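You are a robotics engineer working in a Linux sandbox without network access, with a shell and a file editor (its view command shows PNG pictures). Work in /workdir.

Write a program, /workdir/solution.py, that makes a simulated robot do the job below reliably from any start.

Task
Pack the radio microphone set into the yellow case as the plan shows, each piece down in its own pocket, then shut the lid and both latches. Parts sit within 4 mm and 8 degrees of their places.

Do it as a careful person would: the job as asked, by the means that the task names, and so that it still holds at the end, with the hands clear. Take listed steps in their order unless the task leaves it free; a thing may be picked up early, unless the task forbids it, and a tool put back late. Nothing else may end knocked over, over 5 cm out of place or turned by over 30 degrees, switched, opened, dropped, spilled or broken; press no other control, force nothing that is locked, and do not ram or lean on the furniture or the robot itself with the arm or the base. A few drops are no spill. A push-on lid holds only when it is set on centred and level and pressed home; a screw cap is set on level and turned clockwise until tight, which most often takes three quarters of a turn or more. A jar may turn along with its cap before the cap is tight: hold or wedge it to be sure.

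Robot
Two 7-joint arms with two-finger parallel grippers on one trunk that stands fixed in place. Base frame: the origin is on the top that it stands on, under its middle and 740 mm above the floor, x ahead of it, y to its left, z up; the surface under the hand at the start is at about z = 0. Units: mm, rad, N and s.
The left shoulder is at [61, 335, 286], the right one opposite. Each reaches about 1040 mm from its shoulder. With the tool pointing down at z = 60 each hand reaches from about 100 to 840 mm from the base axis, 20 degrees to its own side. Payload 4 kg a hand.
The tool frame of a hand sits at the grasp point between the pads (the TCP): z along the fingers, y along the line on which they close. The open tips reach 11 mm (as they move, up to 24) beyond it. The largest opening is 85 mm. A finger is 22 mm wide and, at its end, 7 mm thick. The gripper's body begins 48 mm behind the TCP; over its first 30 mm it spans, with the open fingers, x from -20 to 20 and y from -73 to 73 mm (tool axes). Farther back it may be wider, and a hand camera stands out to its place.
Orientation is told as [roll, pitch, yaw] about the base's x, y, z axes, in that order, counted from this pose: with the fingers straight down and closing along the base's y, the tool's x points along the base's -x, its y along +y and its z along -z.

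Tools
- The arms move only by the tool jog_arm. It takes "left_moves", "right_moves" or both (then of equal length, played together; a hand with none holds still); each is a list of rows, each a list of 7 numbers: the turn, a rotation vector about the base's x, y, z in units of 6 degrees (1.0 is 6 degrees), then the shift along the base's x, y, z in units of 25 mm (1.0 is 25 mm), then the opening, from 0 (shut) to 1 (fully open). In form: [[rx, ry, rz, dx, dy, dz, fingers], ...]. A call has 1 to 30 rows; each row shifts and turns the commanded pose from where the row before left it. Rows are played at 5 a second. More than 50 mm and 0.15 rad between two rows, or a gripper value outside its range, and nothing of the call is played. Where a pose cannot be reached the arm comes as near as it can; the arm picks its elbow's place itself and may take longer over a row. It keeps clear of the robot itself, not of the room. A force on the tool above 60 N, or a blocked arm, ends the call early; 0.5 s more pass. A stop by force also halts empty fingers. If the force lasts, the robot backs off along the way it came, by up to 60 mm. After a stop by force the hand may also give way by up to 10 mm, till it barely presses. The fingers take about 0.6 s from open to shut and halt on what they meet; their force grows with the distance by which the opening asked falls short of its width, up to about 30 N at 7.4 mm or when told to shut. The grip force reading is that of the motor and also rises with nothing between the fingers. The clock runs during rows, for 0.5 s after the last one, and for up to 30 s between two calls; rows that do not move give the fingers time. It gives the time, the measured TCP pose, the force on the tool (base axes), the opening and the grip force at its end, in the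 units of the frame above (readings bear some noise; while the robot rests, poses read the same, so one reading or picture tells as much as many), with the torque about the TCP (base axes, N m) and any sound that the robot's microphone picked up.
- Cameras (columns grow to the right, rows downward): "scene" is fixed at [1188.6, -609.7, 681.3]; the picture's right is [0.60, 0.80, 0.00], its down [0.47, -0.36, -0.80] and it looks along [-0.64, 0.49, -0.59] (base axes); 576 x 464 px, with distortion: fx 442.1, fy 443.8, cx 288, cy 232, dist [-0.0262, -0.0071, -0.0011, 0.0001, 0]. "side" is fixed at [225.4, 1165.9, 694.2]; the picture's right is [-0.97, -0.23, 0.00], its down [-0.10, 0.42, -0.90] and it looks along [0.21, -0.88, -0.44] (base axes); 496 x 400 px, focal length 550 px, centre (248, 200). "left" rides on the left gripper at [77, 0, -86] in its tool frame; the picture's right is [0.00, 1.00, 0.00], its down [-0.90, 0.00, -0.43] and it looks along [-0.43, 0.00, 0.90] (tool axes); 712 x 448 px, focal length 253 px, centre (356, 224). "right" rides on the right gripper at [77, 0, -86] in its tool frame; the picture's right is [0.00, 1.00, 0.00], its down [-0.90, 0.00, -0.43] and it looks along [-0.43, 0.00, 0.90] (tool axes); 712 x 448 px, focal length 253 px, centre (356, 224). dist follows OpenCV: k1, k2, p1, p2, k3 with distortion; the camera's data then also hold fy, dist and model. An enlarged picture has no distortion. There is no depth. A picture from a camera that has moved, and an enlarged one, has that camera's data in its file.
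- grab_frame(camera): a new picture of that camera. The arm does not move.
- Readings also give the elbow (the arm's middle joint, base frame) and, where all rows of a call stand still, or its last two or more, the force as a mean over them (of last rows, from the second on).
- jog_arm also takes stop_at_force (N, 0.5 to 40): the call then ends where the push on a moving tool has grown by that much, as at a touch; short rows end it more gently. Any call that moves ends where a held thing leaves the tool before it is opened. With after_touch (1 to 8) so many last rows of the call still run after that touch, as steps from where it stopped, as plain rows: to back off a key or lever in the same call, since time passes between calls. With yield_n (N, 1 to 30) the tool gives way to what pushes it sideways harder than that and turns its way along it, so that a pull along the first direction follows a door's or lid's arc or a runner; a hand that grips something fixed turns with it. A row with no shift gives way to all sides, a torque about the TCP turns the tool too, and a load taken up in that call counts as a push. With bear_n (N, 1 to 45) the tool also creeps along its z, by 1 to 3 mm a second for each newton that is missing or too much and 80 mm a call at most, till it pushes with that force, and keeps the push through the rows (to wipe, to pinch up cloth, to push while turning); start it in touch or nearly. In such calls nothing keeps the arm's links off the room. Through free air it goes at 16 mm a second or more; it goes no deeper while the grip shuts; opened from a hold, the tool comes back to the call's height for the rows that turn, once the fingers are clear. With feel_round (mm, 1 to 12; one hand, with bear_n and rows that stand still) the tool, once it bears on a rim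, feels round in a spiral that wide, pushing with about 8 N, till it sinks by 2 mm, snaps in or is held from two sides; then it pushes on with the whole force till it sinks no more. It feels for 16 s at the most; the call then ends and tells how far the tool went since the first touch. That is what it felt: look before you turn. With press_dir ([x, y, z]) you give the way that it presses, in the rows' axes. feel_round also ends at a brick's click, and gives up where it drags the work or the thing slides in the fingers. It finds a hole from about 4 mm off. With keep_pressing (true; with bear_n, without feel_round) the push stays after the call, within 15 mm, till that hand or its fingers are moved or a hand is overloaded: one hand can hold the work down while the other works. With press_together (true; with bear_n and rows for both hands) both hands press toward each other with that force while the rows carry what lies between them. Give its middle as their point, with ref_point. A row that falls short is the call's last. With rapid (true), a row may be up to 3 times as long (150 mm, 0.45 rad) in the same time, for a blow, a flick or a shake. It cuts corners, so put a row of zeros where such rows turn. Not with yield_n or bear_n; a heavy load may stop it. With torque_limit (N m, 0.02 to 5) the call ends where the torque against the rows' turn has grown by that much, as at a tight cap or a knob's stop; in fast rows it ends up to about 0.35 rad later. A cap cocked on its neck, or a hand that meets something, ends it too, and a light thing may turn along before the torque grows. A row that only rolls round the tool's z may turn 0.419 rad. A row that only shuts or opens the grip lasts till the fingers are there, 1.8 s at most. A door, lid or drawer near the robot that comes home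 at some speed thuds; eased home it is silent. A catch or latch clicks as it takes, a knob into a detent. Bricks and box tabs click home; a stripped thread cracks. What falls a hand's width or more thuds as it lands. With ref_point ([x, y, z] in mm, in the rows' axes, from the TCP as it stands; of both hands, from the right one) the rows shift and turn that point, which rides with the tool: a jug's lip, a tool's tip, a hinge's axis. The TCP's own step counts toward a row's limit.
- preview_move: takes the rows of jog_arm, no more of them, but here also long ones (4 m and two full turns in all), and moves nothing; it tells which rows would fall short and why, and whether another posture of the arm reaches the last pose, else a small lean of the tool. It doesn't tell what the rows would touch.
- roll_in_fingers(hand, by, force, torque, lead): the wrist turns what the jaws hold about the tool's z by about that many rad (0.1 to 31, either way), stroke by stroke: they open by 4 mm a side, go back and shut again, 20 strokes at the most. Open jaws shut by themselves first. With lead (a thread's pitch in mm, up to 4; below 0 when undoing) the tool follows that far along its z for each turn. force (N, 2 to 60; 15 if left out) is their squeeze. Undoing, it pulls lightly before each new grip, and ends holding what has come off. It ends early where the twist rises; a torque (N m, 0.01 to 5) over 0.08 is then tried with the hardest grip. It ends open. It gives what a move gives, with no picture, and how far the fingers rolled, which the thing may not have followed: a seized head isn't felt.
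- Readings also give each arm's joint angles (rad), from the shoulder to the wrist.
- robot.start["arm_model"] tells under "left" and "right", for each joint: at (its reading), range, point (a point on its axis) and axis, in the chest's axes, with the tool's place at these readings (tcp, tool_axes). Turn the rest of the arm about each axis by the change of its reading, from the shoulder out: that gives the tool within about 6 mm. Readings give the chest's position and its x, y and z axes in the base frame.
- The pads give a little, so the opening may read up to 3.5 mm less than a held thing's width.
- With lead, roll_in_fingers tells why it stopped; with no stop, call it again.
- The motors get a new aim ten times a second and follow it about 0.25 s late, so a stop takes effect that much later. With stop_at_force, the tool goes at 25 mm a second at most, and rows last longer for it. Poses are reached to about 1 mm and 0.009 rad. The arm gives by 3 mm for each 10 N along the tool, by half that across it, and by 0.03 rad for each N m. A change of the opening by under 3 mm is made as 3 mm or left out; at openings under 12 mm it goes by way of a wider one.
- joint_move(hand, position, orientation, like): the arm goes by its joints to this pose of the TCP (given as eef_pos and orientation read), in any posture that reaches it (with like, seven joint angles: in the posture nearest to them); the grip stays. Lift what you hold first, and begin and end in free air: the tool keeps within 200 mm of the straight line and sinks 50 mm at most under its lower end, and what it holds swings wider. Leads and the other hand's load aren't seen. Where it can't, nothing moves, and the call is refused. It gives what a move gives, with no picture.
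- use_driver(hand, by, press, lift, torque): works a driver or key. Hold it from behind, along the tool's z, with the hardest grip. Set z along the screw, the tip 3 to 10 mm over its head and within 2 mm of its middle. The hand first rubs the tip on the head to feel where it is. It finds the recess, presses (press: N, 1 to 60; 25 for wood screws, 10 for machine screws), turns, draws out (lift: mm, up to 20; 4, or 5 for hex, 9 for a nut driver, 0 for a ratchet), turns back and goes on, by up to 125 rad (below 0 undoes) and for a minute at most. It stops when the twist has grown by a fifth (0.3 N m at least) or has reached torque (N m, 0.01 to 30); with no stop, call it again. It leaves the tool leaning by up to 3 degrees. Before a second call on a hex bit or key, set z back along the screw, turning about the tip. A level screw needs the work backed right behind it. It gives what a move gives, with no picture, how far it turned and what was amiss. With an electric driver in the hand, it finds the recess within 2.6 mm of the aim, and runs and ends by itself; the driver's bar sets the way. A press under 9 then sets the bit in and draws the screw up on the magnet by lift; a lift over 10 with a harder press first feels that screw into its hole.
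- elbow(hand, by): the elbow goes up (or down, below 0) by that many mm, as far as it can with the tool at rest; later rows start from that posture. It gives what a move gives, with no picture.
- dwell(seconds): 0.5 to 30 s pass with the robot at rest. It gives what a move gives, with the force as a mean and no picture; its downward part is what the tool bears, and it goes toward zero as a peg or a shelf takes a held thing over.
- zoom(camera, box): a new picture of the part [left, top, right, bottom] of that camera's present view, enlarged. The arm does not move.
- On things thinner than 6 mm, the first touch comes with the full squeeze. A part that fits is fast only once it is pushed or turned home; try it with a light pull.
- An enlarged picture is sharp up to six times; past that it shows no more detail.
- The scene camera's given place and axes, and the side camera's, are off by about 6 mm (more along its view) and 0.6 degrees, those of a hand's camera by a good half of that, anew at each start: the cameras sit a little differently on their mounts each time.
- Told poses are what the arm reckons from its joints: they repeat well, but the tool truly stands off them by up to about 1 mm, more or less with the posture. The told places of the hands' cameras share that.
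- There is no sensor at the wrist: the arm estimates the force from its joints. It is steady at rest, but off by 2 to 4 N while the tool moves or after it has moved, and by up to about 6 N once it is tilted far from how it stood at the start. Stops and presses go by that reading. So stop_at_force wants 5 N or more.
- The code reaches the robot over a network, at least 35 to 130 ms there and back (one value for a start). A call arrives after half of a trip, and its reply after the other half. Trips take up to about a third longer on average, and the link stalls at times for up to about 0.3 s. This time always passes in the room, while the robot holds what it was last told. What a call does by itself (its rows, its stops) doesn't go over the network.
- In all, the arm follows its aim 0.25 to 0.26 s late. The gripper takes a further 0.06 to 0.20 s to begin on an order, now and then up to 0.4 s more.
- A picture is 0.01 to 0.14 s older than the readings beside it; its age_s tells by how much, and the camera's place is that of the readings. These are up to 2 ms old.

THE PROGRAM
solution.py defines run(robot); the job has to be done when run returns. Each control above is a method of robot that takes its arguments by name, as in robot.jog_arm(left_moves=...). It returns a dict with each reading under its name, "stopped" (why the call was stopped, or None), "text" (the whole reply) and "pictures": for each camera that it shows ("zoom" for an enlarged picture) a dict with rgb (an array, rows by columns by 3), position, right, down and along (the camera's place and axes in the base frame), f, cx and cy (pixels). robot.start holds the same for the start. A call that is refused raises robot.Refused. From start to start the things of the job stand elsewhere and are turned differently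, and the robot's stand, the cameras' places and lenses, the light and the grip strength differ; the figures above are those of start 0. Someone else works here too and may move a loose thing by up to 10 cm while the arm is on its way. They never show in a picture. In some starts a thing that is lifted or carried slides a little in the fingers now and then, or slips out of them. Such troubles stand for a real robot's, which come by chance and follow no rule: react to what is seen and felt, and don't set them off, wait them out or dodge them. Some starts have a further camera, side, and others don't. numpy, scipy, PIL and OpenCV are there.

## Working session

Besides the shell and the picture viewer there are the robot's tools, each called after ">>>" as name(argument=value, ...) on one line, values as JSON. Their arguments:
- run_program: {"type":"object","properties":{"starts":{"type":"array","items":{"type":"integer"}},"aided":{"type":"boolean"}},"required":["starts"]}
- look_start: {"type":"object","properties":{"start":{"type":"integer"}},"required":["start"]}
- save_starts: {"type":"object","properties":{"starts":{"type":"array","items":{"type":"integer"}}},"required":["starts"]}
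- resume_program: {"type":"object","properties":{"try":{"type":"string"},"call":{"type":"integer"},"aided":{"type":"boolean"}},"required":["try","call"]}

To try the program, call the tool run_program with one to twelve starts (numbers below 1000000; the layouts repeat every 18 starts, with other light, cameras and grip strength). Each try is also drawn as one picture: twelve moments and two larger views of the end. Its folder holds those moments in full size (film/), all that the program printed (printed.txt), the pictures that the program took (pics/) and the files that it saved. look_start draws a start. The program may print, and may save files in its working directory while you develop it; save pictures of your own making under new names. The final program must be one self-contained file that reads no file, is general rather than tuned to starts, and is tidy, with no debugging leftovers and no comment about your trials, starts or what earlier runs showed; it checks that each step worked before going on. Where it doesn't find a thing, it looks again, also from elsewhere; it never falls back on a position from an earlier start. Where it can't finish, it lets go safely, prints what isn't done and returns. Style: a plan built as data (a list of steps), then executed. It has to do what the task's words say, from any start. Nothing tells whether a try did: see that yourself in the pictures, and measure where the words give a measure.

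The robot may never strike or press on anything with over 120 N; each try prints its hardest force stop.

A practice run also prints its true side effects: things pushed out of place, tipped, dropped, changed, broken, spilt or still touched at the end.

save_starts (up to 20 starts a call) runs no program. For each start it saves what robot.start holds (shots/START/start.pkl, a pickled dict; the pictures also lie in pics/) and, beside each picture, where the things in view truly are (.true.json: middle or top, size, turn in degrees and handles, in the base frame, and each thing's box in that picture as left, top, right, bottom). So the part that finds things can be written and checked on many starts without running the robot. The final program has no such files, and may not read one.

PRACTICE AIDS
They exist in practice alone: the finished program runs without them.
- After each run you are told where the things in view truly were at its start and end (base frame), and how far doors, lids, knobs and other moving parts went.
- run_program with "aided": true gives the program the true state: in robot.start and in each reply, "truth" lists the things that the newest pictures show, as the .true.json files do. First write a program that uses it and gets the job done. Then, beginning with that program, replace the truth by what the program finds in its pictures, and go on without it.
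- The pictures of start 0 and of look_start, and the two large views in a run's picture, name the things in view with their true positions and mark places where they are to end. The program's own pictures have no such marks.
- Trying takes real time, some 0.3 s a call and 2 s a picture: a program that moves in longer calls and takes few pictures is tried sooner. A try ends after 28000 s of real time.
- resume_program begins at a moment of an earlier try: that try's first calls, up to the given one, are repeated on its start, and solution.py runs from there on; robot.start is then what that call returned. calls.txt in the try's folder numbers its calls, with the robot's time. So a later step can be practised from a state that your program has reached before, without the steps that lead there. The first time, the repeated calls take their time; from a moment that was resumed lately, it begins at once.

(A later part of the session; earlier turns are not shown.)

```bash
cd /workdir; tail -n +120 out/summ.txt | grep -v latch | grep -v 'case lid' | sed 's/\.0//g'
```

```text
===== 7 cams ['scene', 'right', 'left', 'side'] L [449.1, 99.2, 269.9] R [462.7, -286.3, 306.5] [  4.1 143.9 996.9] [-0.1, 0.1, 285.8]
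   blue belt pack [542, -372, 33] [58, 22, 66] -168  rel [-277.   64.]
   blue vocal microphone [262, 175, 19] [202, 48, 42] 136  rel [319. -84.]
   lapel tin [250, 53, 26] [42, 42, 52] -118  rel [235.   5.]
   mains adapter [132, 10, 28] [70, 36, 56] -120  rel [280. 122.]
   packing plan [418, -570, 133] [420, 193, 265] 132  rel [-345.  287.]
   radio receiver [801, -468, 32] [140, 42, 64] 146  rel [-520.  -69.]
   red belt pack [92, -229, 33] [58, 22, 66] -6  rel [126. 309.]
   red vocal microphone [726, -231, 19] [202, 48, 42] -42  rel [-292. -168.]
   spare cell [-8, -87, 29] [36, 20, 58] -133  rel [299. 292.]
   spare cell [598, -403, 29] [36, 20, 58] -139  rel [-337.   42.]
   windshield [177, 128, 30] [42, 42, 60] -109  rel [339.  11.]
   windshield [613, -292, 30] [42, 42, 60] -114  rel [-264.  -43.]
   yellow case [408, -121, 31] [330, 250, 62] 131  rel [0. 0.]
===== 8 cams ['scene', 'right', 'left', 'side'] L [415.2, 197.3, 267.8] R [496.9, -220.3, 311.1] [1172.3 -638.4  723.9] [0.1, 0, 285.9]
   blue belt pack [320, -365, 33] [58, 22, 66] 60  rel [-130.  261.]
   blue vocal microphone [279, 271, 19] [202, 48, 42] 127  rel [ 310. -200.]
   lapel tin [300, 141, 26] [42, 42, 52] 131  rel [ 210. -113.]
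   mains adapter [140, 116, 28] [70, 36, 56] -152  rel [317.   9.]
   packing plan [449, -604, 133] [420, 193, 265] 131  rel [-383.  361.]
   radio receiver [543, -430, 32] [140, 42, 64] -69  rel [-343.  168.]
   red belt pack [148, 239, 33] [58, 22, 66] -149  rel [390. -91.]
   red vocal microphone [748, -182, 19] [202, 48, 42] -40  rel [-341. -154.]
   spare cell [165, 9, 29] [36, 20, 58] -114  rel [229.  74.]
   spare cell [722, -265, 29] [36, 20, 58] 35  rel [-374.  -74.]
   windshield [8, 192, 30] [42, 42, 60] 158  rel [467.  35.]
   windshield [636, -364, 30] [42, 42, 60] -48  rel [-372.   57.]
   yellow case [388, -81, 31] [330, 250, 62] 140  rel [0. 0.]
===== 9 cams ['scene', 'right', 'left', 'side'] L [440.4, 132.6, 260.5] R [478.7, -256, 308.8] [1104.5 -305.4  978.1] [0.1, 0, 285.9]
   blue belt pack [583, -382, 33] [58, 22, 66] -74  rel [-312.  111.]
   blue vocal microphone [317, 229, 19] [202, 48, 42] 139  rel [ 294. -166.]
   lapel tin [241, 160, 26] [42, 42, 52] -44  rel [305. -63.]
   mains adapter [152, -43, 28] [70, 36, 56] 53  rel [235. 147.]
   packing plan [430, -621, 133] [420, 193, 265] 135  rel [-358.  391.]
   radio receiver [472, -393, 32] [140, 42, 64] 136  rel [-237.  193.]
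   red belt pack [179, 299, 33] [58, 22, 66] -177  rel [ 444. -125.]
   red vocal microphone [784, -235, 19] [202, 48, 42] -46  rel [-363. -133.]
   spare cell [147, 58, 29] [36, 20, 58] -55  rel [306.  75.]
   spare cell [665, -320, 29] [36, 20, 58] 59  rel [-332.   10.]
   windshield [248, 37, 30] [42, 42, 60] 79  rel [217.  23.]
   windshield [647, -251, 30] [42, 42, 60] 45  rel [-272.  -30.]
   yellow case [425, -91, 31] [330, 250, 62] 138  rel [0. 0.]
===== 10 cams ['scene', 'right', 'left', 'side'] L [451.9, 85.9, 306.5] R [427.7, -335.4, 268.8] [1167.8 -123.4  876. ] [-0.1, -0.2, 286]
   blue belt pack [570, -19, 33] [58, 22, 66] 30  rel [ -66. -180.]
   blue vocal microphone [293, 218, 19] [202, 48, 42] 141  rel [ 297. -151.]
   lapel tin [81, -73, 26] [42, 42, 52] 100  rel [241. 204.]
   mains adapter [180, 186, 28] [70, 36, 56] -45  rel [354. -49.]
   packing plan [436, -549, 133] [420, 193, 265] 133  rel [-346.  290.]
   radio receiver [511, -391, 32] [140, 42, 64] -48  rel [-288.  125.]
   red belt pack [130, 128, 33] [58, 22, 66] 109  rel [349.  28.]
   red vocal microphone [736, -189, 19] [202, 48, 42] -35  rel [-304. -177.]
   spare cell [402, 129, 29] [36, 20, 58] 53  rel [ 157. -165.]
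   spare cell [600, -186, 29] [36, 20, 58] 110  rel [-206.  -83.]
   windshield [194, 39, 30] [42, 42, 60] -100  rel [240.  45.]
   windshield [674, -284, 30] [42, 42, 60] -21  rel [-327.  -66.]
   yellow case [396, -99, 31] [330, 250, 62] 135  rel [0. 0.]
===== 11 cams ['scene', 'right', 'left', 'side'] L [364.6, 92.2, 335] R [468.5, -416.1, 261.1] [450.9 517.6 994.6] [0, -0.1, 285.8]
   blue belt pack [618, -482, 33] [58, 22, 66] 70  rel [-378.  114.]
   blue vocal microphone [296, 173, 19] [202, 48, 42] 140  rel [ 313. -122.]
   lapel tin [125, 151, 26] [42, 42, 52] -115  rel [418.  15.]
   mains adapter [168, 62, 28] [70, 36, 56] 127  rel [325.  47.]
   packing plan [445, -575, 133] [420, 193, 265] 137  rel [-322.  302.]
   radio receiver [599, -331, 32] [140, 42, 64] -99  rel [-258.   21.]
   red belt pack [109, -187, 33] [58, 22, 66] 122  rel [190. 265.]
   red vocal microphone [783, -233, 19] [202, 48, 42] -47  rel [-319. -179.]
   spare cell [207, 287, 29] [36, 20, 58] 147  rel [ 456. -139.]
   spare cell [679, -436, 29] [36, 20, 58] 34  rel [-389.   38.]
   windshield [520, 15, 30] [42, 42, 60] 119  rel [  42. -168.]
   windshield [775, -424, 30] [42, 42, 60] -27  rel [-448.  -38.]
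   yellow case [431, -134, 31] [330, 250, 62] 135  rel [0. 0.]
===== 12 cams ['scene', 'right', 'left', 'side'] L [440.6, 131.2, 326.9] R [458.9, -292, 318] [609.6 668.6 824.2] [-0.1, -0.2, 285.8]
   blue belt pack [661, -402, 33] [58, 22, 66] -59  rel [-353.   39.]
   blue vocal microphone [324, 232, 19] [202, 48, 42] 129  rel [ 337. -159.]
   lapel tin [209, 186, 26] [42, 42, 52] 121  rel [384. -44.]
   mains adapter [159, -90, 28] [70, 36, 56] 75  rel [220. 183.]
   packing plan [513, -610, 133] [420, 193, 265] 125  rel [-400.  290.]
   radio receiver [582, -346, 32] [140, 42, 64] 36  rel [-258.   57.]
   red belt pack [200, 10, 33] [58, 22, 66] -88  rel [264.  85.]
   red vocal microphone [794, -238, 19] [202, 48, 42] -52  rel [-327. -170.]
   spare cell [448, 118, 29] [36, 20, 58] 107  rel [ 169. -169.]
   spare cell [779, -394, 29] [36, 20, 58] -69  rel [-429.  -51.]
   windshield [246, 77, 30] [42, 42, 60] 12  rel [280.   5.]
   windshield [642, -217, 30] [42, 42, 60] 26  rel [-207.  -76.]
   yellow case [444, -121, 31] [330, 250, 62] 134  rel [0. 0.]
===== 13 cams ['scene', 'right', 'left', 'side'] L [540.9, 52.8, 285.2] R [469.9, -273.7, 293.4] [1147.3 -409.   741.3] [-0.1, -0, 285.9]
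   blue belt pack [753, -410, 33] [58, 22, 66] -170  rel [-458.  -20.]
   blue vocal microphone [281, 182, 19] [202, 48, 42] 124  rel [ 294. -105.]
   lapel tin [141, 48, 26] [42, 42, 52] -72  rel [298.  89.]
   mains adapter [143, 279, 28] [70, 36, 56] -116  rel [460. -76.]
   packing plan [418, -498, 133] [420, 193, 265] 127  rel [-284.  279.]
   radio receiver [637, -330, 32] [140, 42, 64] -131  rel [-320.    6.]
   red belt pack [233, 50, 33] [58, 22, 66] -44  rel [235.  23.]
   red vocal microphone [741, -209, 19] [202, 48, 42] -61  rel [-308. -153.]
   spare cell [189, -41, 29] [36, 20, 58] -131  rel [202. 118.]
   spare cell [496, -314, 29] [36, 20, 58] 161  rel [-209.   94.]
   windshield [82, 129, 30] [42, 42, 60] -133  rel [397.  74.]
   windshield [559, 3, 30] [42, 42, 60] -12  rel [ -29. -175.]
   yellow case [415, -100, 31] [330, 250, 62] 135  rel [0. 0.]
===== 14 cams ['scene', 'right', 'left', 'side'] L [448.7, 100.2, 303.2] R [280.7, -251.1, 362] [1698.4 -595.2 1391.9] [0.2, -0, 285.7]
   blue belt pack [613, -306, 33] [58, 22, 66] 37  rel [-247.   26.]
   blue vocal microphone [340, 225, 19] [202, 48, 42] 132  rel [ 307. -195.]
   lapel tin [113, 93, 26] [42, 42, 52] 152  rel [392.  53.]
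   mains adapter [221, 27, 28] [70, 36, 56] 20  rel [267.  32.]
   radio receiver [830, -438, 32] [140, 42, 64] 60  rel [-497.  -16.]
   red belt pack [319, 94, 33] [58, 22, 66] -100  rel [237. -83.]
   red vocal microphone [785, -241, 19] [202, 48, 42] -46  rel [-334. -135.]
   spare cell [175, -190, 29] [36, 20, 58] -24  rel [160. 226.]
   spare cell [555, -453, 29] [36, 20, 58] 74  rel [-300.  175.]
   windshield [211, 133, 30] [42, 42, 60] 179  rel [344. -41.]
   windshield [785, -367, 30] [42, 42, 60] 106  rel [-417.  -40.]
   yellow case [444, -124, 31] [330, 250, 62] 139  rel [0. 0.]
===== 15 cams ['scene', 'right', 'left', 'side'] L [486.3, 242.5, 302.9] R [424.2, -179.1, 267.6] [1403.9 -166.3  707.4] [-0.1, -0.1, 285.9]
   blue belt pack [616, -468, 33] [58, 22, 66] -61  rel [-414.  109.]
   blue vocal microphone [248, 215, 19] [202, 48, 42] 138  rel [ 329. -114.]
   lapel tin [41, 195, 26] [42, 42, 52] -4  rel [461.  47.]
   mains adapter [176, 40, 28] [70, 36, 56] -4  rel [256.  61.]
   radio receiver [506, -346, 32] [140, 42, 64] -81  rel [-250.  100.]
   red belt pack [250, 80, 33] [58, 22, 66] -177  rel [232. -20.]
   red vocal microphone [669, -318, 19] [202, 48, 42] -45  rel [-346.  -35.]
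   spare cell [111, 89, 29] [36, 20, 58] 3  rel [337.  72.]
   spare cell [720, -172, 29] [36, 20, 58] -130  rel [-279. -174.]
   windshield [419, 145, 30] [42, 42, 60] -55  rel [ 158. -185.]
   windshield [632, -93, 30] [42, 42, 60] 63  rel [-161. -168.]
   yellow case [400, -98, 31] [330, 250, 62] 135  rel [0. 0.]
===== 16 cams ['scene', 'right', 'left', 'side'] L [456.4, 53.1, 362.5] R [455.2, -431.3, 312.6] [1137.3 -244.9  901.1] [-0.1, -0.1, 285.7]
   blue belt pack [684, -520, 33] [58, 22, 66] -104  rel [-448.  104.]
   blue vocal microphone [297, 249, 19] [202, 48, 42] 140  rel [ 359. -194.]
   lapel tin [55, 217, 26] [42, 42, 52] -110  rel [514.  -6.]
   mains adapter [143, 74, 28] [70, 36, 56] -126  rel [352.  39.]
   packing plan [424, -553, 133] [420, 193, 265] 124  rel [-281.  306.]
   radio receiver [565, -380, 32] [140, 42, 64] 156  rel [-266.   83.]
   red belt pack [215, 168, 33] [58, 22, 66] 72  rel [364. -79.]
   red vocal microphone [791, -272, 19] [202, 48, 42] -42  rel [-358. -150.]
   spare cell [428, 159, 29] [36, 20, 58] 36  rel [ 202. -218.]
   spare cell [698, -359, 29] [36, 20, 58] -156  rel [-349.  -23.]
   windshield [147, -112, 30] [42, 42, 60] -106  rel [223. 172.]
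   windshield [551, 20, 30] [42, 42, 60] 148  rel [  17. -200.]
   yellow case [427, -138, 31] [330, 250, 62] 137  rel [0. 0.]
===== 17 cams ['scene', 'right', 'left', 'side'] L [368.9, 74.1, 324.8] R [457.8, -428.6, 290.3] [1611.3 -243.1  981.3] [-0, -0.1, 285.8]
   blue belt pack [725, -500, 33] [58, 22, 66] -23  rel [-467.   51.]
   blue vocal microphone [323, 211, 19] [202, 48, 42] 135  rel [ 320. -168.]
   lapel tin [148, 156, 26] [42, 42, 52] -30  rel [405.  -5.]
   mains adapter [273, 103, 28] [70, 36, 56] 76  rel [279. -56.]
   packing plan [493, -661, 133] [420, 193, 265] 135  rel [-416.  329.]
   radio receiver [694, -344, 32] [140, 42, 64] -115  rel [-334.  -37.]
   red belt pack [431, 120, 33] [58, 22, 66] 29  rel [ 180. -180.]
   red vocal microphone [780, -223, 19] [202, 48, 42] -41  rel [-310. -184.]
   spare cell [211, 301, 29] [36, 20, 58] -23  rel [ 463. -152.]
   spare cell [619, -497, 29] [36, 20, 58] -1  rel [-390.  124.]
   windshield [189, 51, 30] [42, 42, 60] 10  rel [302.  40.]
   windshield [444, -395, 30] [42, 42, 60] -19  rel [-194.  175.]
   yellow case [431, -134, 31] [330, 250, 62] 135  rel [0. 0.]
```

View /workdir/out/scene0.png

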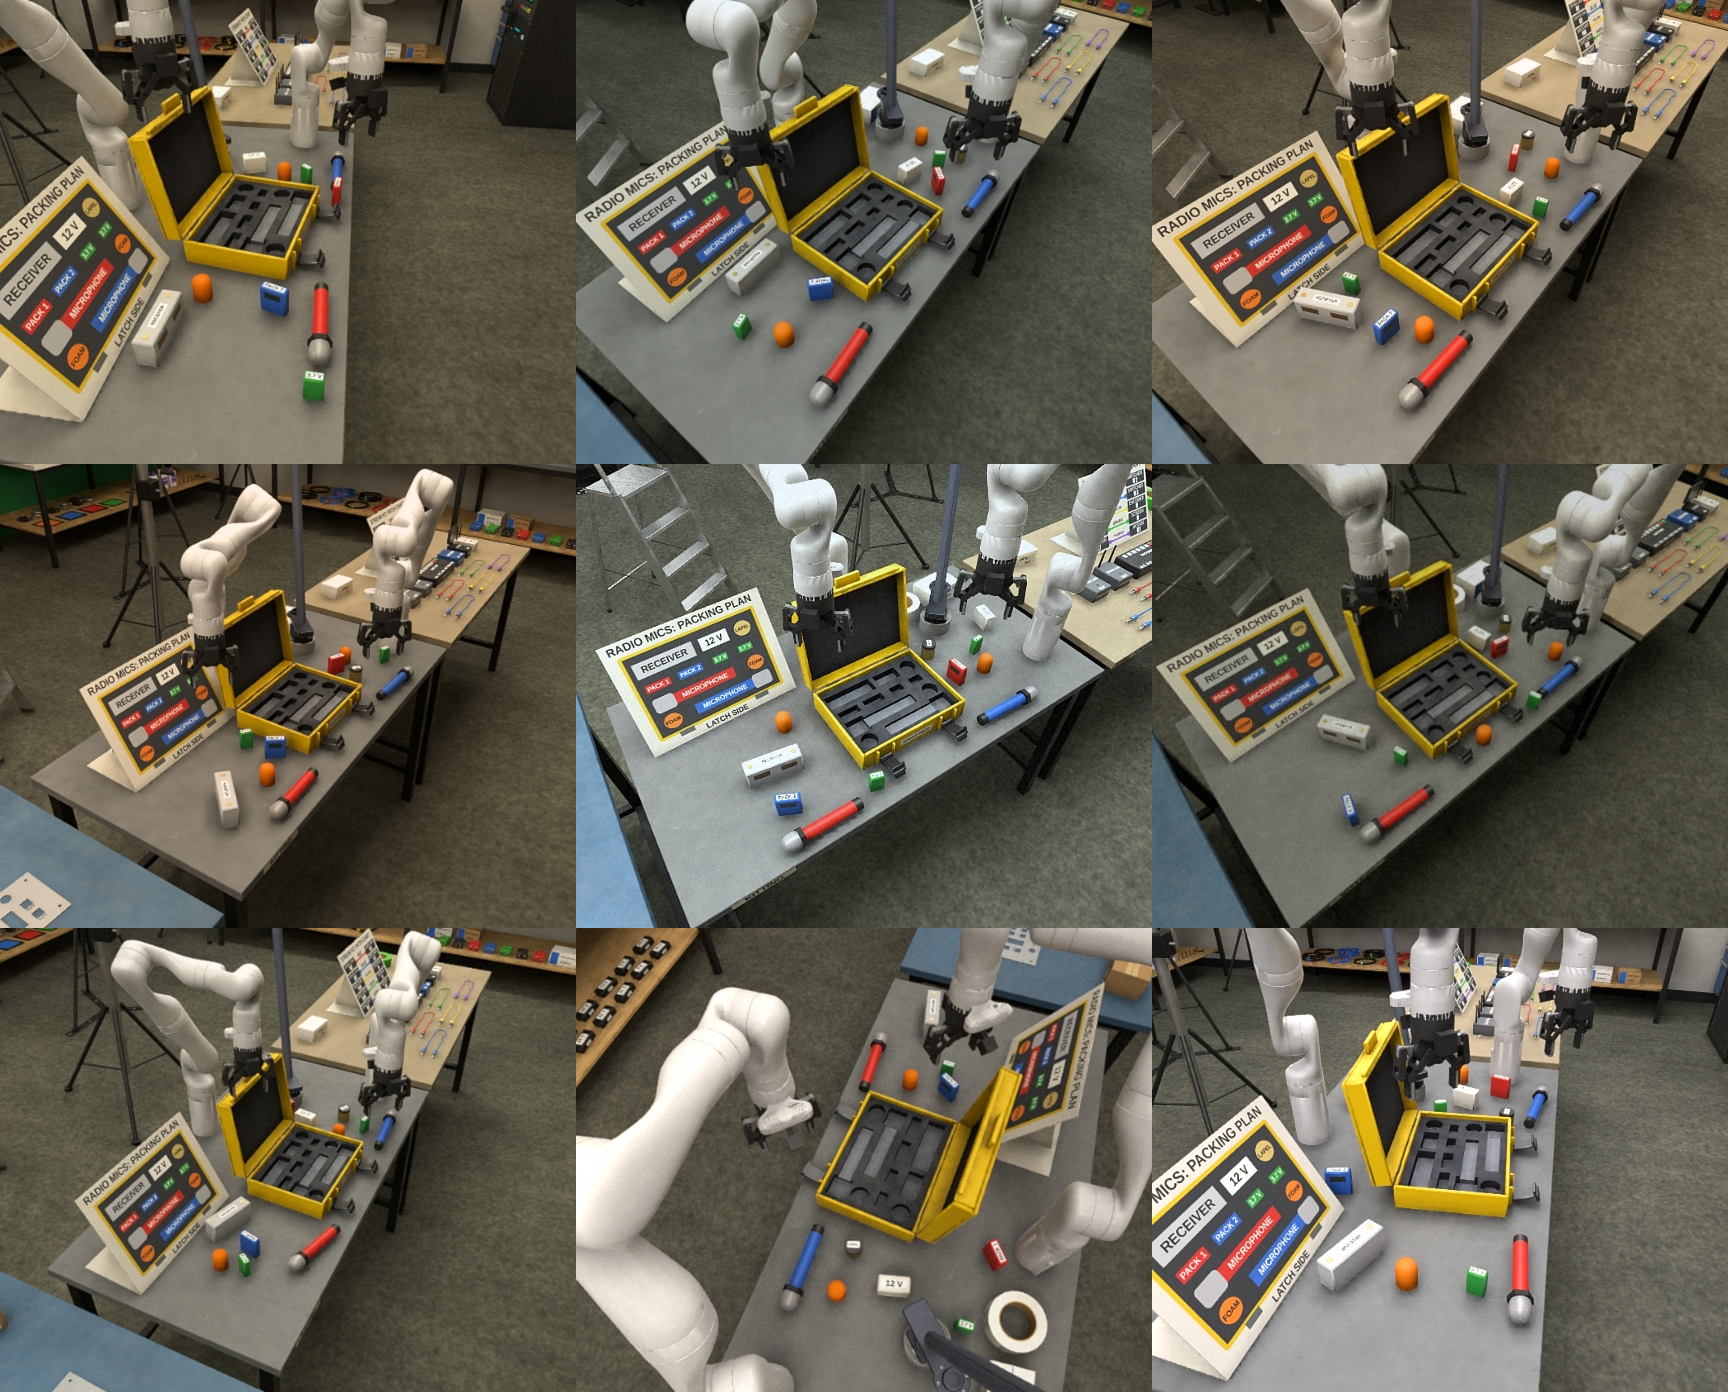

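View /workdir/out/scene1.png

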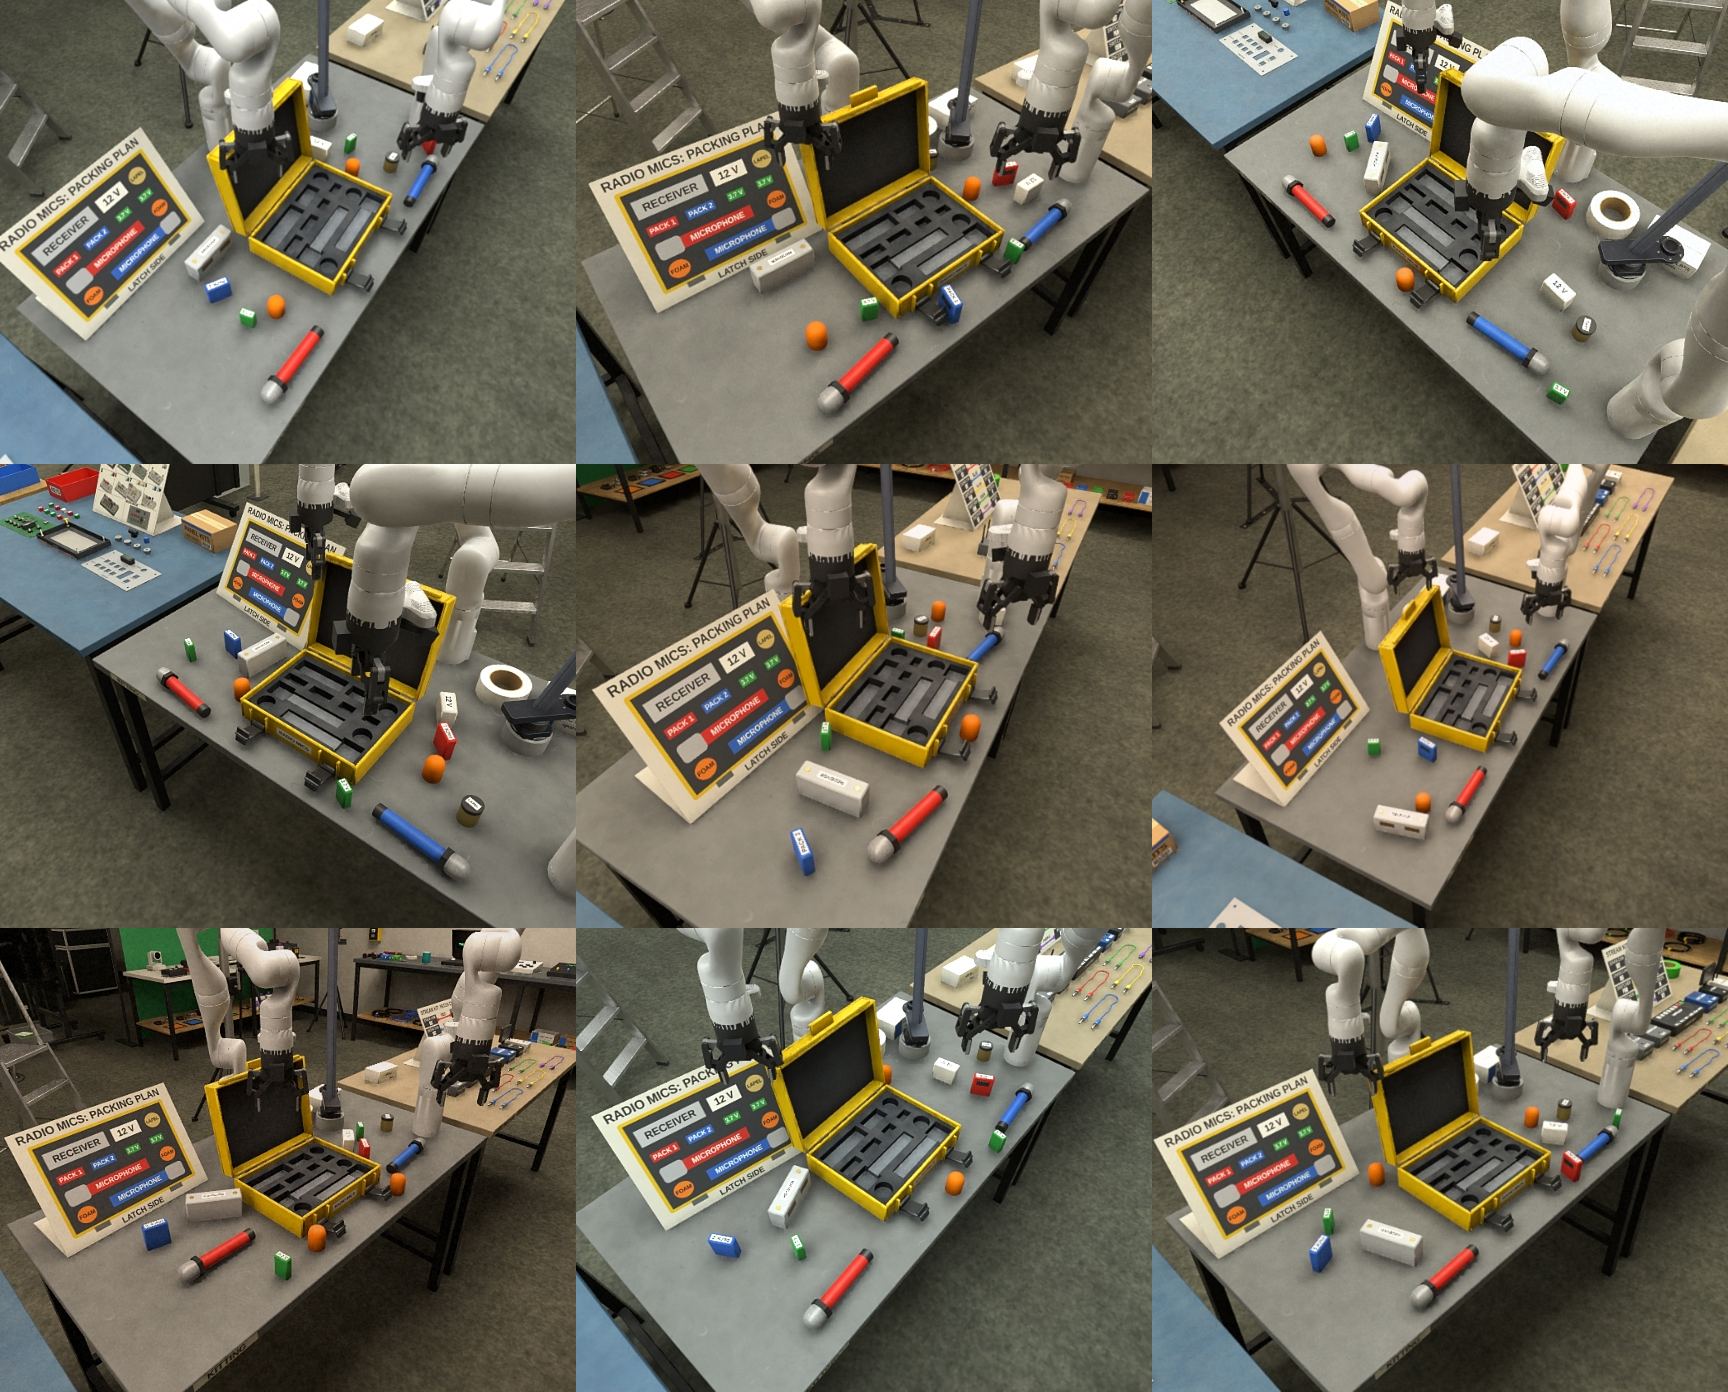

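>>> look_start(start=7)

```text
time_s: 0.0
left_eef_pos: [449.1, 99.2, 269.9]
left_orientation: [0.0, 0.0, 0.0]
left_contact_force: [0.0, 0.0, 0.0]
left_ft_torque: [0.0, 0.0, 0.0]
left_opening: 85.1
left_gripper_force: 0.1
left_joint angles: [0.187, 0.424, -0.517, 1.501, 0.215, 1.272, 2.414]
left_elbow: [228.9, 304.0, 670.0]
right_eef_pos: [462.7, -286.3, 306.5]
right_orientation: [0.0, -0.002, -0.002]
right_contact_force: [0.0, 0.0, 0.0]
right_ft_torque: [0.0, 0.0, 0.0]
right_opening: 85.1
right_gripper_force: 0.2
right_joint angles: [-0.735, 0.627, -1.452, 1.557, 0.623, 1.511, 2.409]
right_elbow: [232.0, -500.0, 630.1]
chest position: [-0.1, 0.1, 285.8]
chest axes: [[1.0, 0.0, 0.0], [0.0, 1.0, 0.0], [0.0, 0.0, 1.0]]
pictures: runs/002_start7/pics/000_scene.png, runs/002_start7/pics/000_right.png, runs/002_start7/pics/000_left.png, runs/002_start7/pics/000_side.png
```

```bash
cd /workdir; python3 -c "
from PIL import Image
M=Image.new('RGB',(496*3,400*3))
for i,s in enumerate([1,2,4,7,8,10,11,12,14]):
    M.paste(Image.open(f'shots/{s}/pics/000_side.png').resize((496,400)),((i%3)*496,(i//3)*400))
M.save(f'out/side.png')
"; ls pics; ls
```

```text
dev
out
pics
runs
shots
start0
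```

View /workdir/runs/002_start7/pics/000_scene.png

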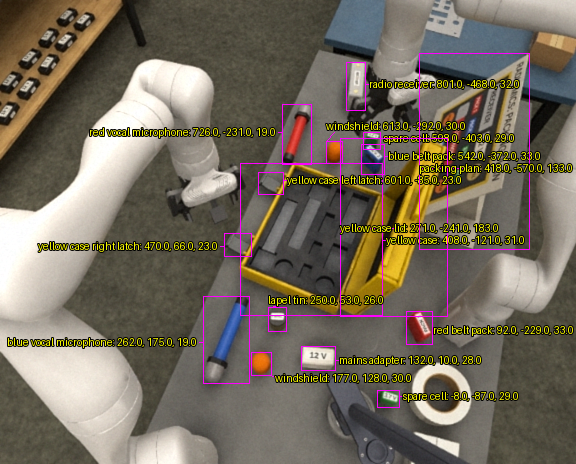

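View /workdir/out/side.png

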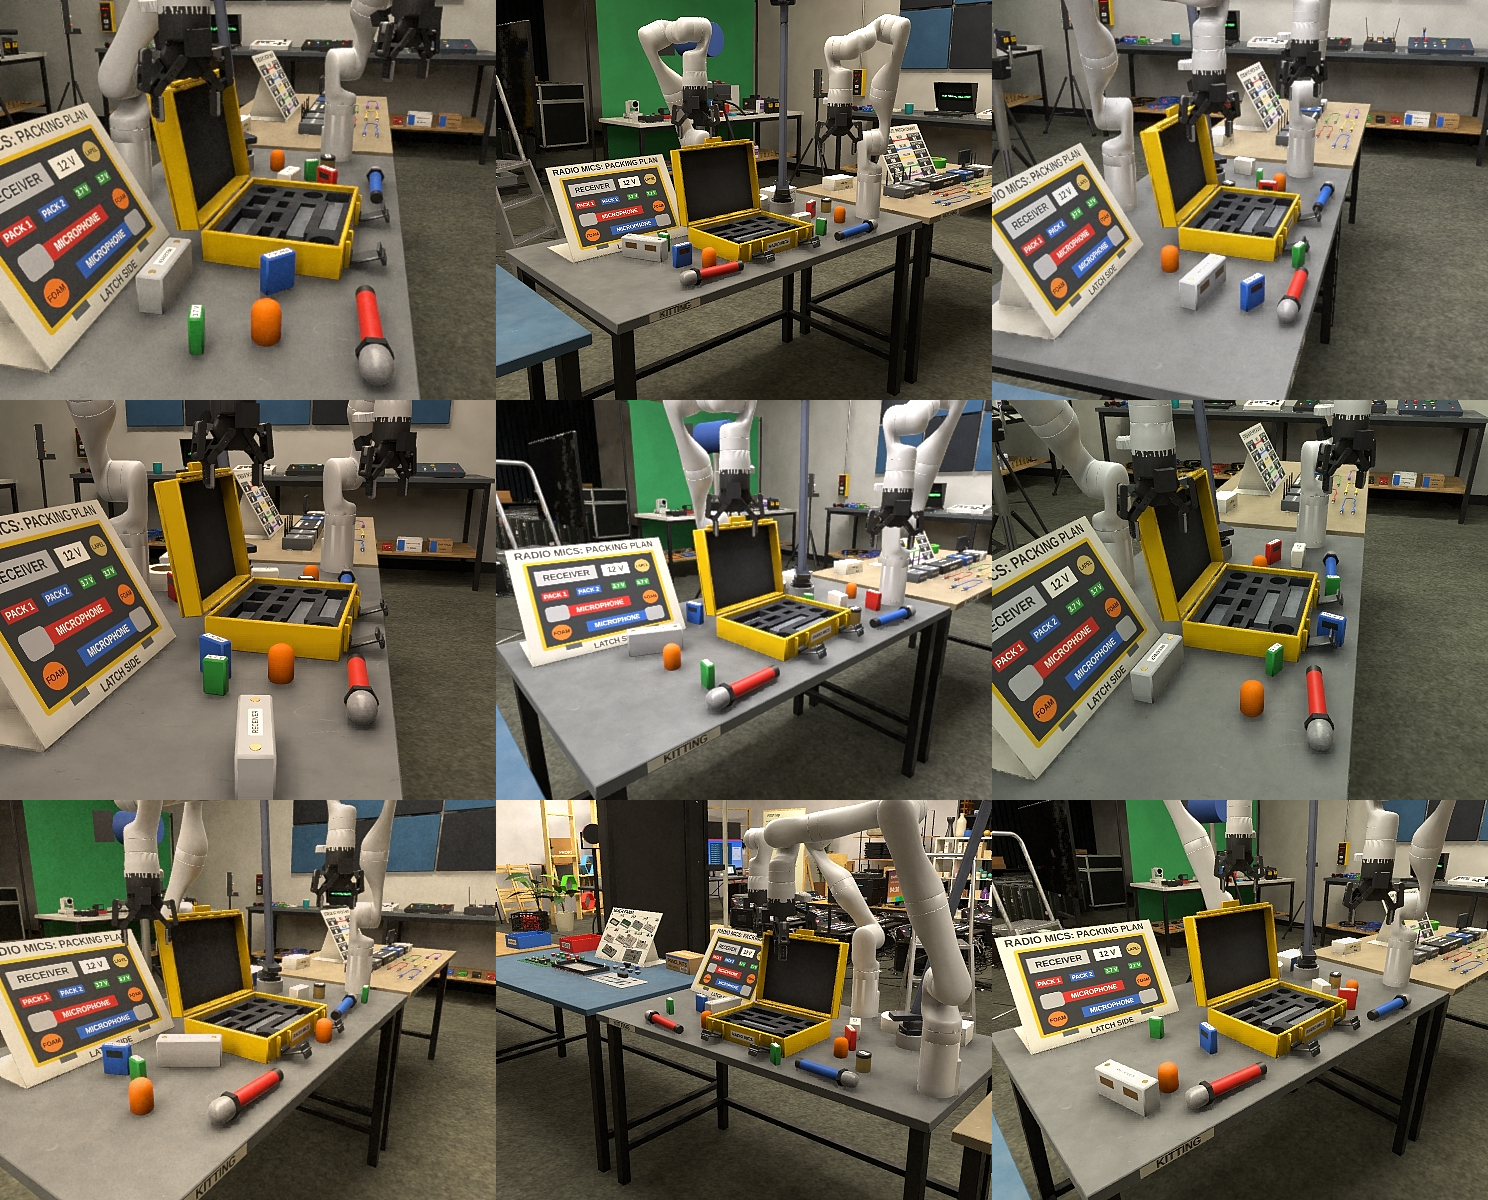

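```bash
cd /workdir; cat > dev/base.py <<'E'
import numpy as np, pickle, time, os
from scipy.spatial.transform import Rotation as Rot
R0=np.diag([-1.,1.,-1.])
def rz(a): return Rot.from_rotvec([0,0,a]).as_matrix()
def ry(a): return Rot.from_rotvec([0,a,0]).as_matrix()
def rx(a): return Rot.from_rotvec([a,0,0]).as_matrix()
def ori2R(o): return Rot.from_euler('xyz',o).as_matrix()@R0
def R2ori(R): return Rot.from_matrix(R@R0).as_euler('xyz')
def tool(yaw,pitch=0.): return rz(np.radians(yaw))@ry(np.radians(pitch))@R0
class B:
    def __init__(s,robot):
        s.r=robot; s.last=dict(robot.start); s.op={'left':1.,'right':1.}; s.pics=[]
    def upd(s,d):
        s.last.update(d); return d
    def pose(s,h): return np.array(s.last[h+'_eef_pos'],float),ori2R(s.last[h+'_orientation'])
    def move(s,h,p,R=None,op=None,step=45,**kw):
        p0,Ra=s.pose(h)
        if R is None: R=Ra
        if op is not None: s.op[h]=op
        d=np.array(p,float)-p0; w=Rot.from_matrix(R@Ra.T).as_rotvec()
        n=int(max(1,np.ceil(np.linalg.norm(d)/step),np.ceil(np.linalg.norm(w)/0.14)))
        rows=[list(map(float,list(w/n/np.radians(6))+list(d/n/25)+[s.op[h]]))]*n
        while rows:
            r=s.upd(s.r.jog_arm(**{h+'_moves':rows[:30]},**kw)); rows=rows[30:]
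            if r['stopped']: print('STOP',r['stopped']); break
        p1,R1=s.pose(h)
        print('move',h,np.round(p,1),'err',(p1-p).round(1),np.degrees(Rot.from_matrix(R1@R.T).as_rotvec()).round(2),'q',s.last[h+'_joint angles'],'F',s.last[h+'_contact_force'],'t',s.last['time_s'])
        return r
    def grab(s,c,box=None,tag=''):
        r=s.r.grab_frame(camera=c) if box is None else s.r.zoom(camera=c,box=box)
        p=dict(list(r['pictures'].values())[0]); p['cam']=c; p['tag']=tag; p['box']=box
        if c in('left','right'): p['tcp'],p['R']=s.pose(c); p['opening']=s.last[c+'_opening']
        p['truth']=r.get('truth')
        s.pics.append(p); return r
    def save(s): pickle.dump(s.pics,open('pics.pkl','wb'))
E
cat > dev/ex1.py <<'E'
def run(robot):
    b=B(robot)
    print(os.getcwd(), os.listdir('.'), os.path.exists('/workdir/dev/base.py'), os.cpu_count())
    print(robot.start.keys())
    T={t['name']:t for t in robot.start['truth']}
    c=T['yellow case']; C=np.array(c['centre']); C[2]=0; Rc=rz(np.radians(c['yaw']))
    r=b.move('right',b.pose('right')[0]+[0,0,100])
    print(r['text'],r.keys(),r['pictures'].keys())
    b.move('right',[600,-420,420])
    # left over the case, camera on the latch side
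    yaw=c['yaw']+90-360
    print('yaw',yaw)
    b.move('left',[500,50,330],tool(yaw/2))
    b.move('left',C+Rc@[0,-40,230],tool(yaw))
    t=time.time(); r=b.grab('left'); print(time.time()-t, r['text'], r.keys())
    t=time.time(); r=b.grab('left',[200,20,512,280]); print(time.time()-t, r['text'], {k:(v if k!='rgb' else v.shape) for k,v in r['pictures']['zoom'].items()})
    b.move('left',C+Rc@[0,-60,230],tool(yaw,25))
    b.grab('left')
    b.grab('left',[178,112,534,336])
    b.grab('left',[300,150,419,225])
    b.move('left',C+Rc@[100,-190,130],tool(yaw,0))
    b.grab('left')
    b.grab('left',[267,112,445,224])
    b.move('left',C+Rc@[100,-190,130],tool(yaw+90,0))
    b.grab('left')
    b.move('left',C+Rc@[100,-190,330],tool(yaw+90,0))
    b.grab('scene',[0,150,200,420])
    b.grab('side',[220,220,290,270])
    b.save()
E
cat dev/base.py dev/ex1.py > solution.py
```

```text
(no output)
```

>>> run_program(starts=[4], aided=true)

```text
start 4: the program ran to its end; ended at 13 s after 18 calls; force stops 0; side effects: none; picture: runs/003_start4/film.png
truly, at the start (base frame, mm): yellow case middle [391.0, -94.0, 31.0], turned 134.0 degrees; radio receiver middle [643.0, -338.0, 32.0], turned 126.0 degrees; mains adapter middle [-40.0, 157.0, 28.0], turned -146.0 degrees; lapel tin middle [146.0, -9.0, 26.0], turned 7.0 degrees; red belt pack middle [234.0, 83.0, 33.0], turned 49.0 degrees; blue belt pack middle [736.0, -270.0, 33.0], turned 108.0 degrees; spare cell middle [636.0, -83.0, 29.0], turned -63.0 degrees; spare cell middle [100.0, 135.0, 29.0], turned 142.0 degrees; windshield middle [503.0, -358.0, 30.0], turned 1.0 degrees; windshield middle [176.0, 164.0, 30.0], turned -52.0 degrees; red vocal microphone middle [761.0, -183.0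, 19.0], turned -45.0 degrees; blue vocal microphone middle [323.0, 233.0, 19.0], turned 132.0 degrees; yellow case lid middle [260.0, -221.0, 183.0], turned to 100.0 degrees (shut 0.0, open 100.0); yellow case right latch middle [442.0, 96.0, 23.0], turned to 70.0 degrees (shut 0.0, open 70.0); yellow case left latch middle [582.0, -47.0, 23.0], turned to 70.0 degrees (shut 0.0, open 70.0); packing plan middle [442.0, -584.0, 133.0], turned 137.0 degrees
truly, at the end (base frame, mm): yellow case middle [391.0, -94.0, 31.0], turned 134.0 degrees; radio receiver middle [643.0, -338.0, 32.0], turned 126.0 degrees; mains adapter middle [-40.0, 157.0, 28.0], turned -146.0 degrees; lapel tin middle [146.0, -9.0, 26.0], turned 7.0 degrees; red belt pack middle [234.0, 83.0, 33.0], turned 49.0 degrees; blue belt pack middle [736.0, -270.0, 33.0], turned 108.0 degrees; spare cell middle [636.0, -83.0, 29.0], turned -63.0 degrees; spare cell middle [100.0, 135.0, 29.0], turned 142.0 degrees; windshield middle [503.0, -358.0, 30.0], turned 1.0 degrees; windshield middle [176.0, 164.0, 30.0], turned -52.0 degrees; red vocal microphone middle [761.0, -183.0, 19.0], turned -45.0 degrees; blue vocal microphone middle [323.0, 233.0, 19.0], turned 132.0 degrees; yellow case right latch middle [442.0, 96.0, 23.0], turned to 70.0 degrees (shut 0.0, open 70.0); yellow case left latch middle [582.0, -47.0, 23.0], turned to 70.0 degrees (shut 0.0, open 70.0); packing plan middle [442.0, -584.0, 133.0], turned 137.0 degrees; yellow case lid middle [260.0, -221.0, 183.0], turned to 100.0 degrees (shut 0.0, open 100.0)
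truly, parts that move: yellow case lid turns from 0 (shut) to 100 (open) degrees: 100 at the start, 100 to 100 on the way, 100 at the end; yellow case right latch turns from 0 (shut) to 70 (open) degrees: 70 at the start, 70 to 70 on the way, 70 at the end; yellow case left latch turns from 0 (shut) to 70 (open) degrees: 70 at the start, 70 to 70 on the way, 70 at the end
rce: 0.0
left_joint angles: [0.316, 0.173, -0.387, 1.538, 0.065, 1.443, 2.435]
left_elbow: [127.9, 314.0, 700.8]
right_eef_pos: [488.0, -240.4, 410.8]
right_orientation: [0.002, -0.003, -0.002]
right_contact_force: [2.8, 1.5, 2.8]
right_ft_torque: [-0.27, 0.44, 0.09]
right_opening: 85.2
right_gripper_force: 0.0
right_joint angles: [-0.412, 0.487, -1.129, 1.145, 0.445, 1.751, 2.56]
right_elbow: [232.0, -415.1, 660.0]
right joints allow a turn about the tool's z of: [6.109, -0.873]
chest position: [-0.0, -0.1, 285.9]
chest axes: [[1.0, 0.0, 0.0], [0.0, 1.0, 0.0], [0.0, 0.0, 1.0]] dict_keys(['stopped', 'text', 'time_s', 'left_eef_pos', 'left_orientation', 'left_contact_force', 'left_ft_torque', 'left_opening', 'left_gripper_force', 'left_joint angles', 'left_elbow', 'right_eef_pos', 'right_orientation', 'right_contact_force', 'right_ft_torque', 'right_opening', 'right_gripper_force', 'right_joint angles', 'right_elbow', "right joints allow a turn about the tool's z of", 'chest position', 'chest axes', 'truth', 'pictures']) dict_keys([])
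move right [ 600 -420  420] err [0.6 1.3 0.4] [-0.11  0.06 -0.  ] q [-0.412, 0.756, -0.986, 0.56, 0.679, 1.997, 3.044] F [1.4, 1.3, -0.5] t 3.5
yaw -136.0
move left [500  50 330] err [ 0.6  0.7 -0.3] [-0.    0.31 -0.12] q [0.056, 1.033, -1.778, 1.061, 1.161, 1.99, 3.067] F [0.2, 2.3, 1.5] t 6.5
move left [419.8 -66.2 230. ] err [ 74.5 109.3  93.1] [-0.29  0.07 63.92] q [0.082, 1.103, -1.904, 1.1, 1.262, 2.049, 3.061] F [2.7, 0.7, 1.5] t 7.2
0.7281465530395508 taken dict_keys(['stopped', 'text', 'taken', 'truth', 'pictures'])
0.557924747467041 1.72 times; it has an f, cx and cy of its own {'position': array([470.3, 116.3, 407.8]), 'right': array([ 0.9513,  0.3084, -0.0015]), 'down': array([ 0.2781, -0.8558,  0.4362]), 'along': array([ 0.1331, -0.4154, -0.8998]), 'f': 435.6, 'cx': 356.0, 'cy': 351.5, 'age_s': 0.033, 'rgb': (448, 712, 3)}
move left [434.2 -52.3 230. ] err [57.7 94.3 91.3] [-26.01   6.14  62.22] q [0.08, 1.103, -1.902, 1.119, 1.262, 2.042, 3.056] F [1.8, 0.9, 1.2] t 8.2
move left [458.2 109.9 130. ] err [ 32.  -66.7 187. ] [-0.55 -0.42 62.2 ] q [0.077, 1.119, -1.925, 1.141, 1.276, 2.049, 3.058] F [0.9, -0.4, 0.4] t 9.2
move left [458.2 109.9 130. ] err [-0.6 -0.  -0.8] [ 0.33  0.08 -0.12] q [-0.201, 1.264, -1.662, 1.714, 1.253, 1.618, 2.412] F [0.8, -0.4, 2.2] t 11.1
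move left [458.2 109.9 330. ] err [ 0.2 -0.   1.3] [-0.04 -0.04 -0.18] q [-0.18, 0.906, -1.731, 1.326, 0.939, 1.845, 2.655] F [1.1, 0.7, 0.0] t 12.7
```

```bash
cd /workdir; ls -R runs/003_start4 | head -60; head -20 runs/003_start4/printed.txt; cut -c1-200 runs/003_start4/calls.txt
```

```text
runs/003_start4:
calls.txt
film
film.png
pics
pics.pkl
printed.txt
solution.py

runs/003_start4/film:
00_0s.png
01_0s.png
02_6s.png
03_6s.png
04_6s.png
05_6s.png
06_13s.png
07_13s.png
08_13s.png
09_13s.png
10_13s.png
11_13s.png

runs/003_start4/pics:
000_left.json
000_left.png
000_right.json
000_right.png
000_scene.json
000_scene.png
000_side.json
000_side.png
006_left.json
006_left.png
007_zoom.json
007_zoom.png
009_left.json
009_left.png
010_zoom.json
010_zoom.png
011_zoom.json
011_zoom.png
013_left.json
013_left.png
014_zoom.json
014_zoom.png
016_left.json
016_left.png
019_zoom.json
019_zoom.png
020_zoom.json
020_zoom.png
/workdir/runs/003_start4 ['.link', 'solution.py', 'printed.txt', 'pics'] True 2
dict_keys(['stopped', 'text', 'time_s', 'left_eef_pos', 'left_orientation', 'left_contact_force', 'left_ft_torque', 'left_opening', 'left_gripper_force', 'left_joint angles', 'left_elbow', 'right_eef_pos', 'right_orientation', 'right_contact_force', 'right_ft_torque', 'right_opening', 'right_gripper_force', 'right_joint angles', 'right_elbow', 'chest position', 'chest axes', 'truth', 'pictures', 'arm_model'])
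move right [ 487.9 -240.1  411. ] err [ 0.1 -0.3 -0.2] [ 0.11 -0.06  0.  ] q [-0.412, 0.487, -1.129, 1.145, 0.445, 1.751, 2.56] F [2.8, 1.5, 2.8] t 1.2
time_s: 1.2
left_eef_pos: [360.8, 106.1, 351.6]
left_orientation: [0.0, 0.002, 0.0]
left_contact_force: [0.0, -0.1, 0.0]
left_ft_torque: [0.03, -0.01, 0.02]
left_opening: 85.2
left_gripper_force: 0.0
left_joint angles: [0.316, 0.173, -0.387, 1.538, 0.065, 1.443, 2.435]
left_elbow: [127.9, 314.0, 700.8]
right_eef_pos: [488.0, -240.4, 410.8]
right_orientation: [0.002, -0.003, -0.002]
right_contact_force: [2.8, 1.5, 2.8]
right_ft_torque: [-0.27, 0.44, 0.09]
right_opening: 85.2
right_gripper_force: 0.0
right_joint angles: [-0.412, 0.487, -1.129, 1.145, 0.445, 1.751, 2.56]
right_elbow: [232.0, -415.1, 660.0]
1 1.2 s jog_arm
2 3.5 s jog_arm
3 6.5 s jog_arm
4 7.2 s jog_arm
5 7.3 s grab_frame
6 7.4 s zoom
7 8.2 s jog_arm
8 8.2 s grab_frame
9 8.3 s zoom
10 8.4 s zoom
11 9.2 s jog_arm
12 9.2 s grab_frame
13 9.3 s zoom
14 11.1 s jog_arm
15 11.1 s grab_frame
16 12.7 s jog_arm
17 12.8 s zoom
18 12.8 s zoom
```

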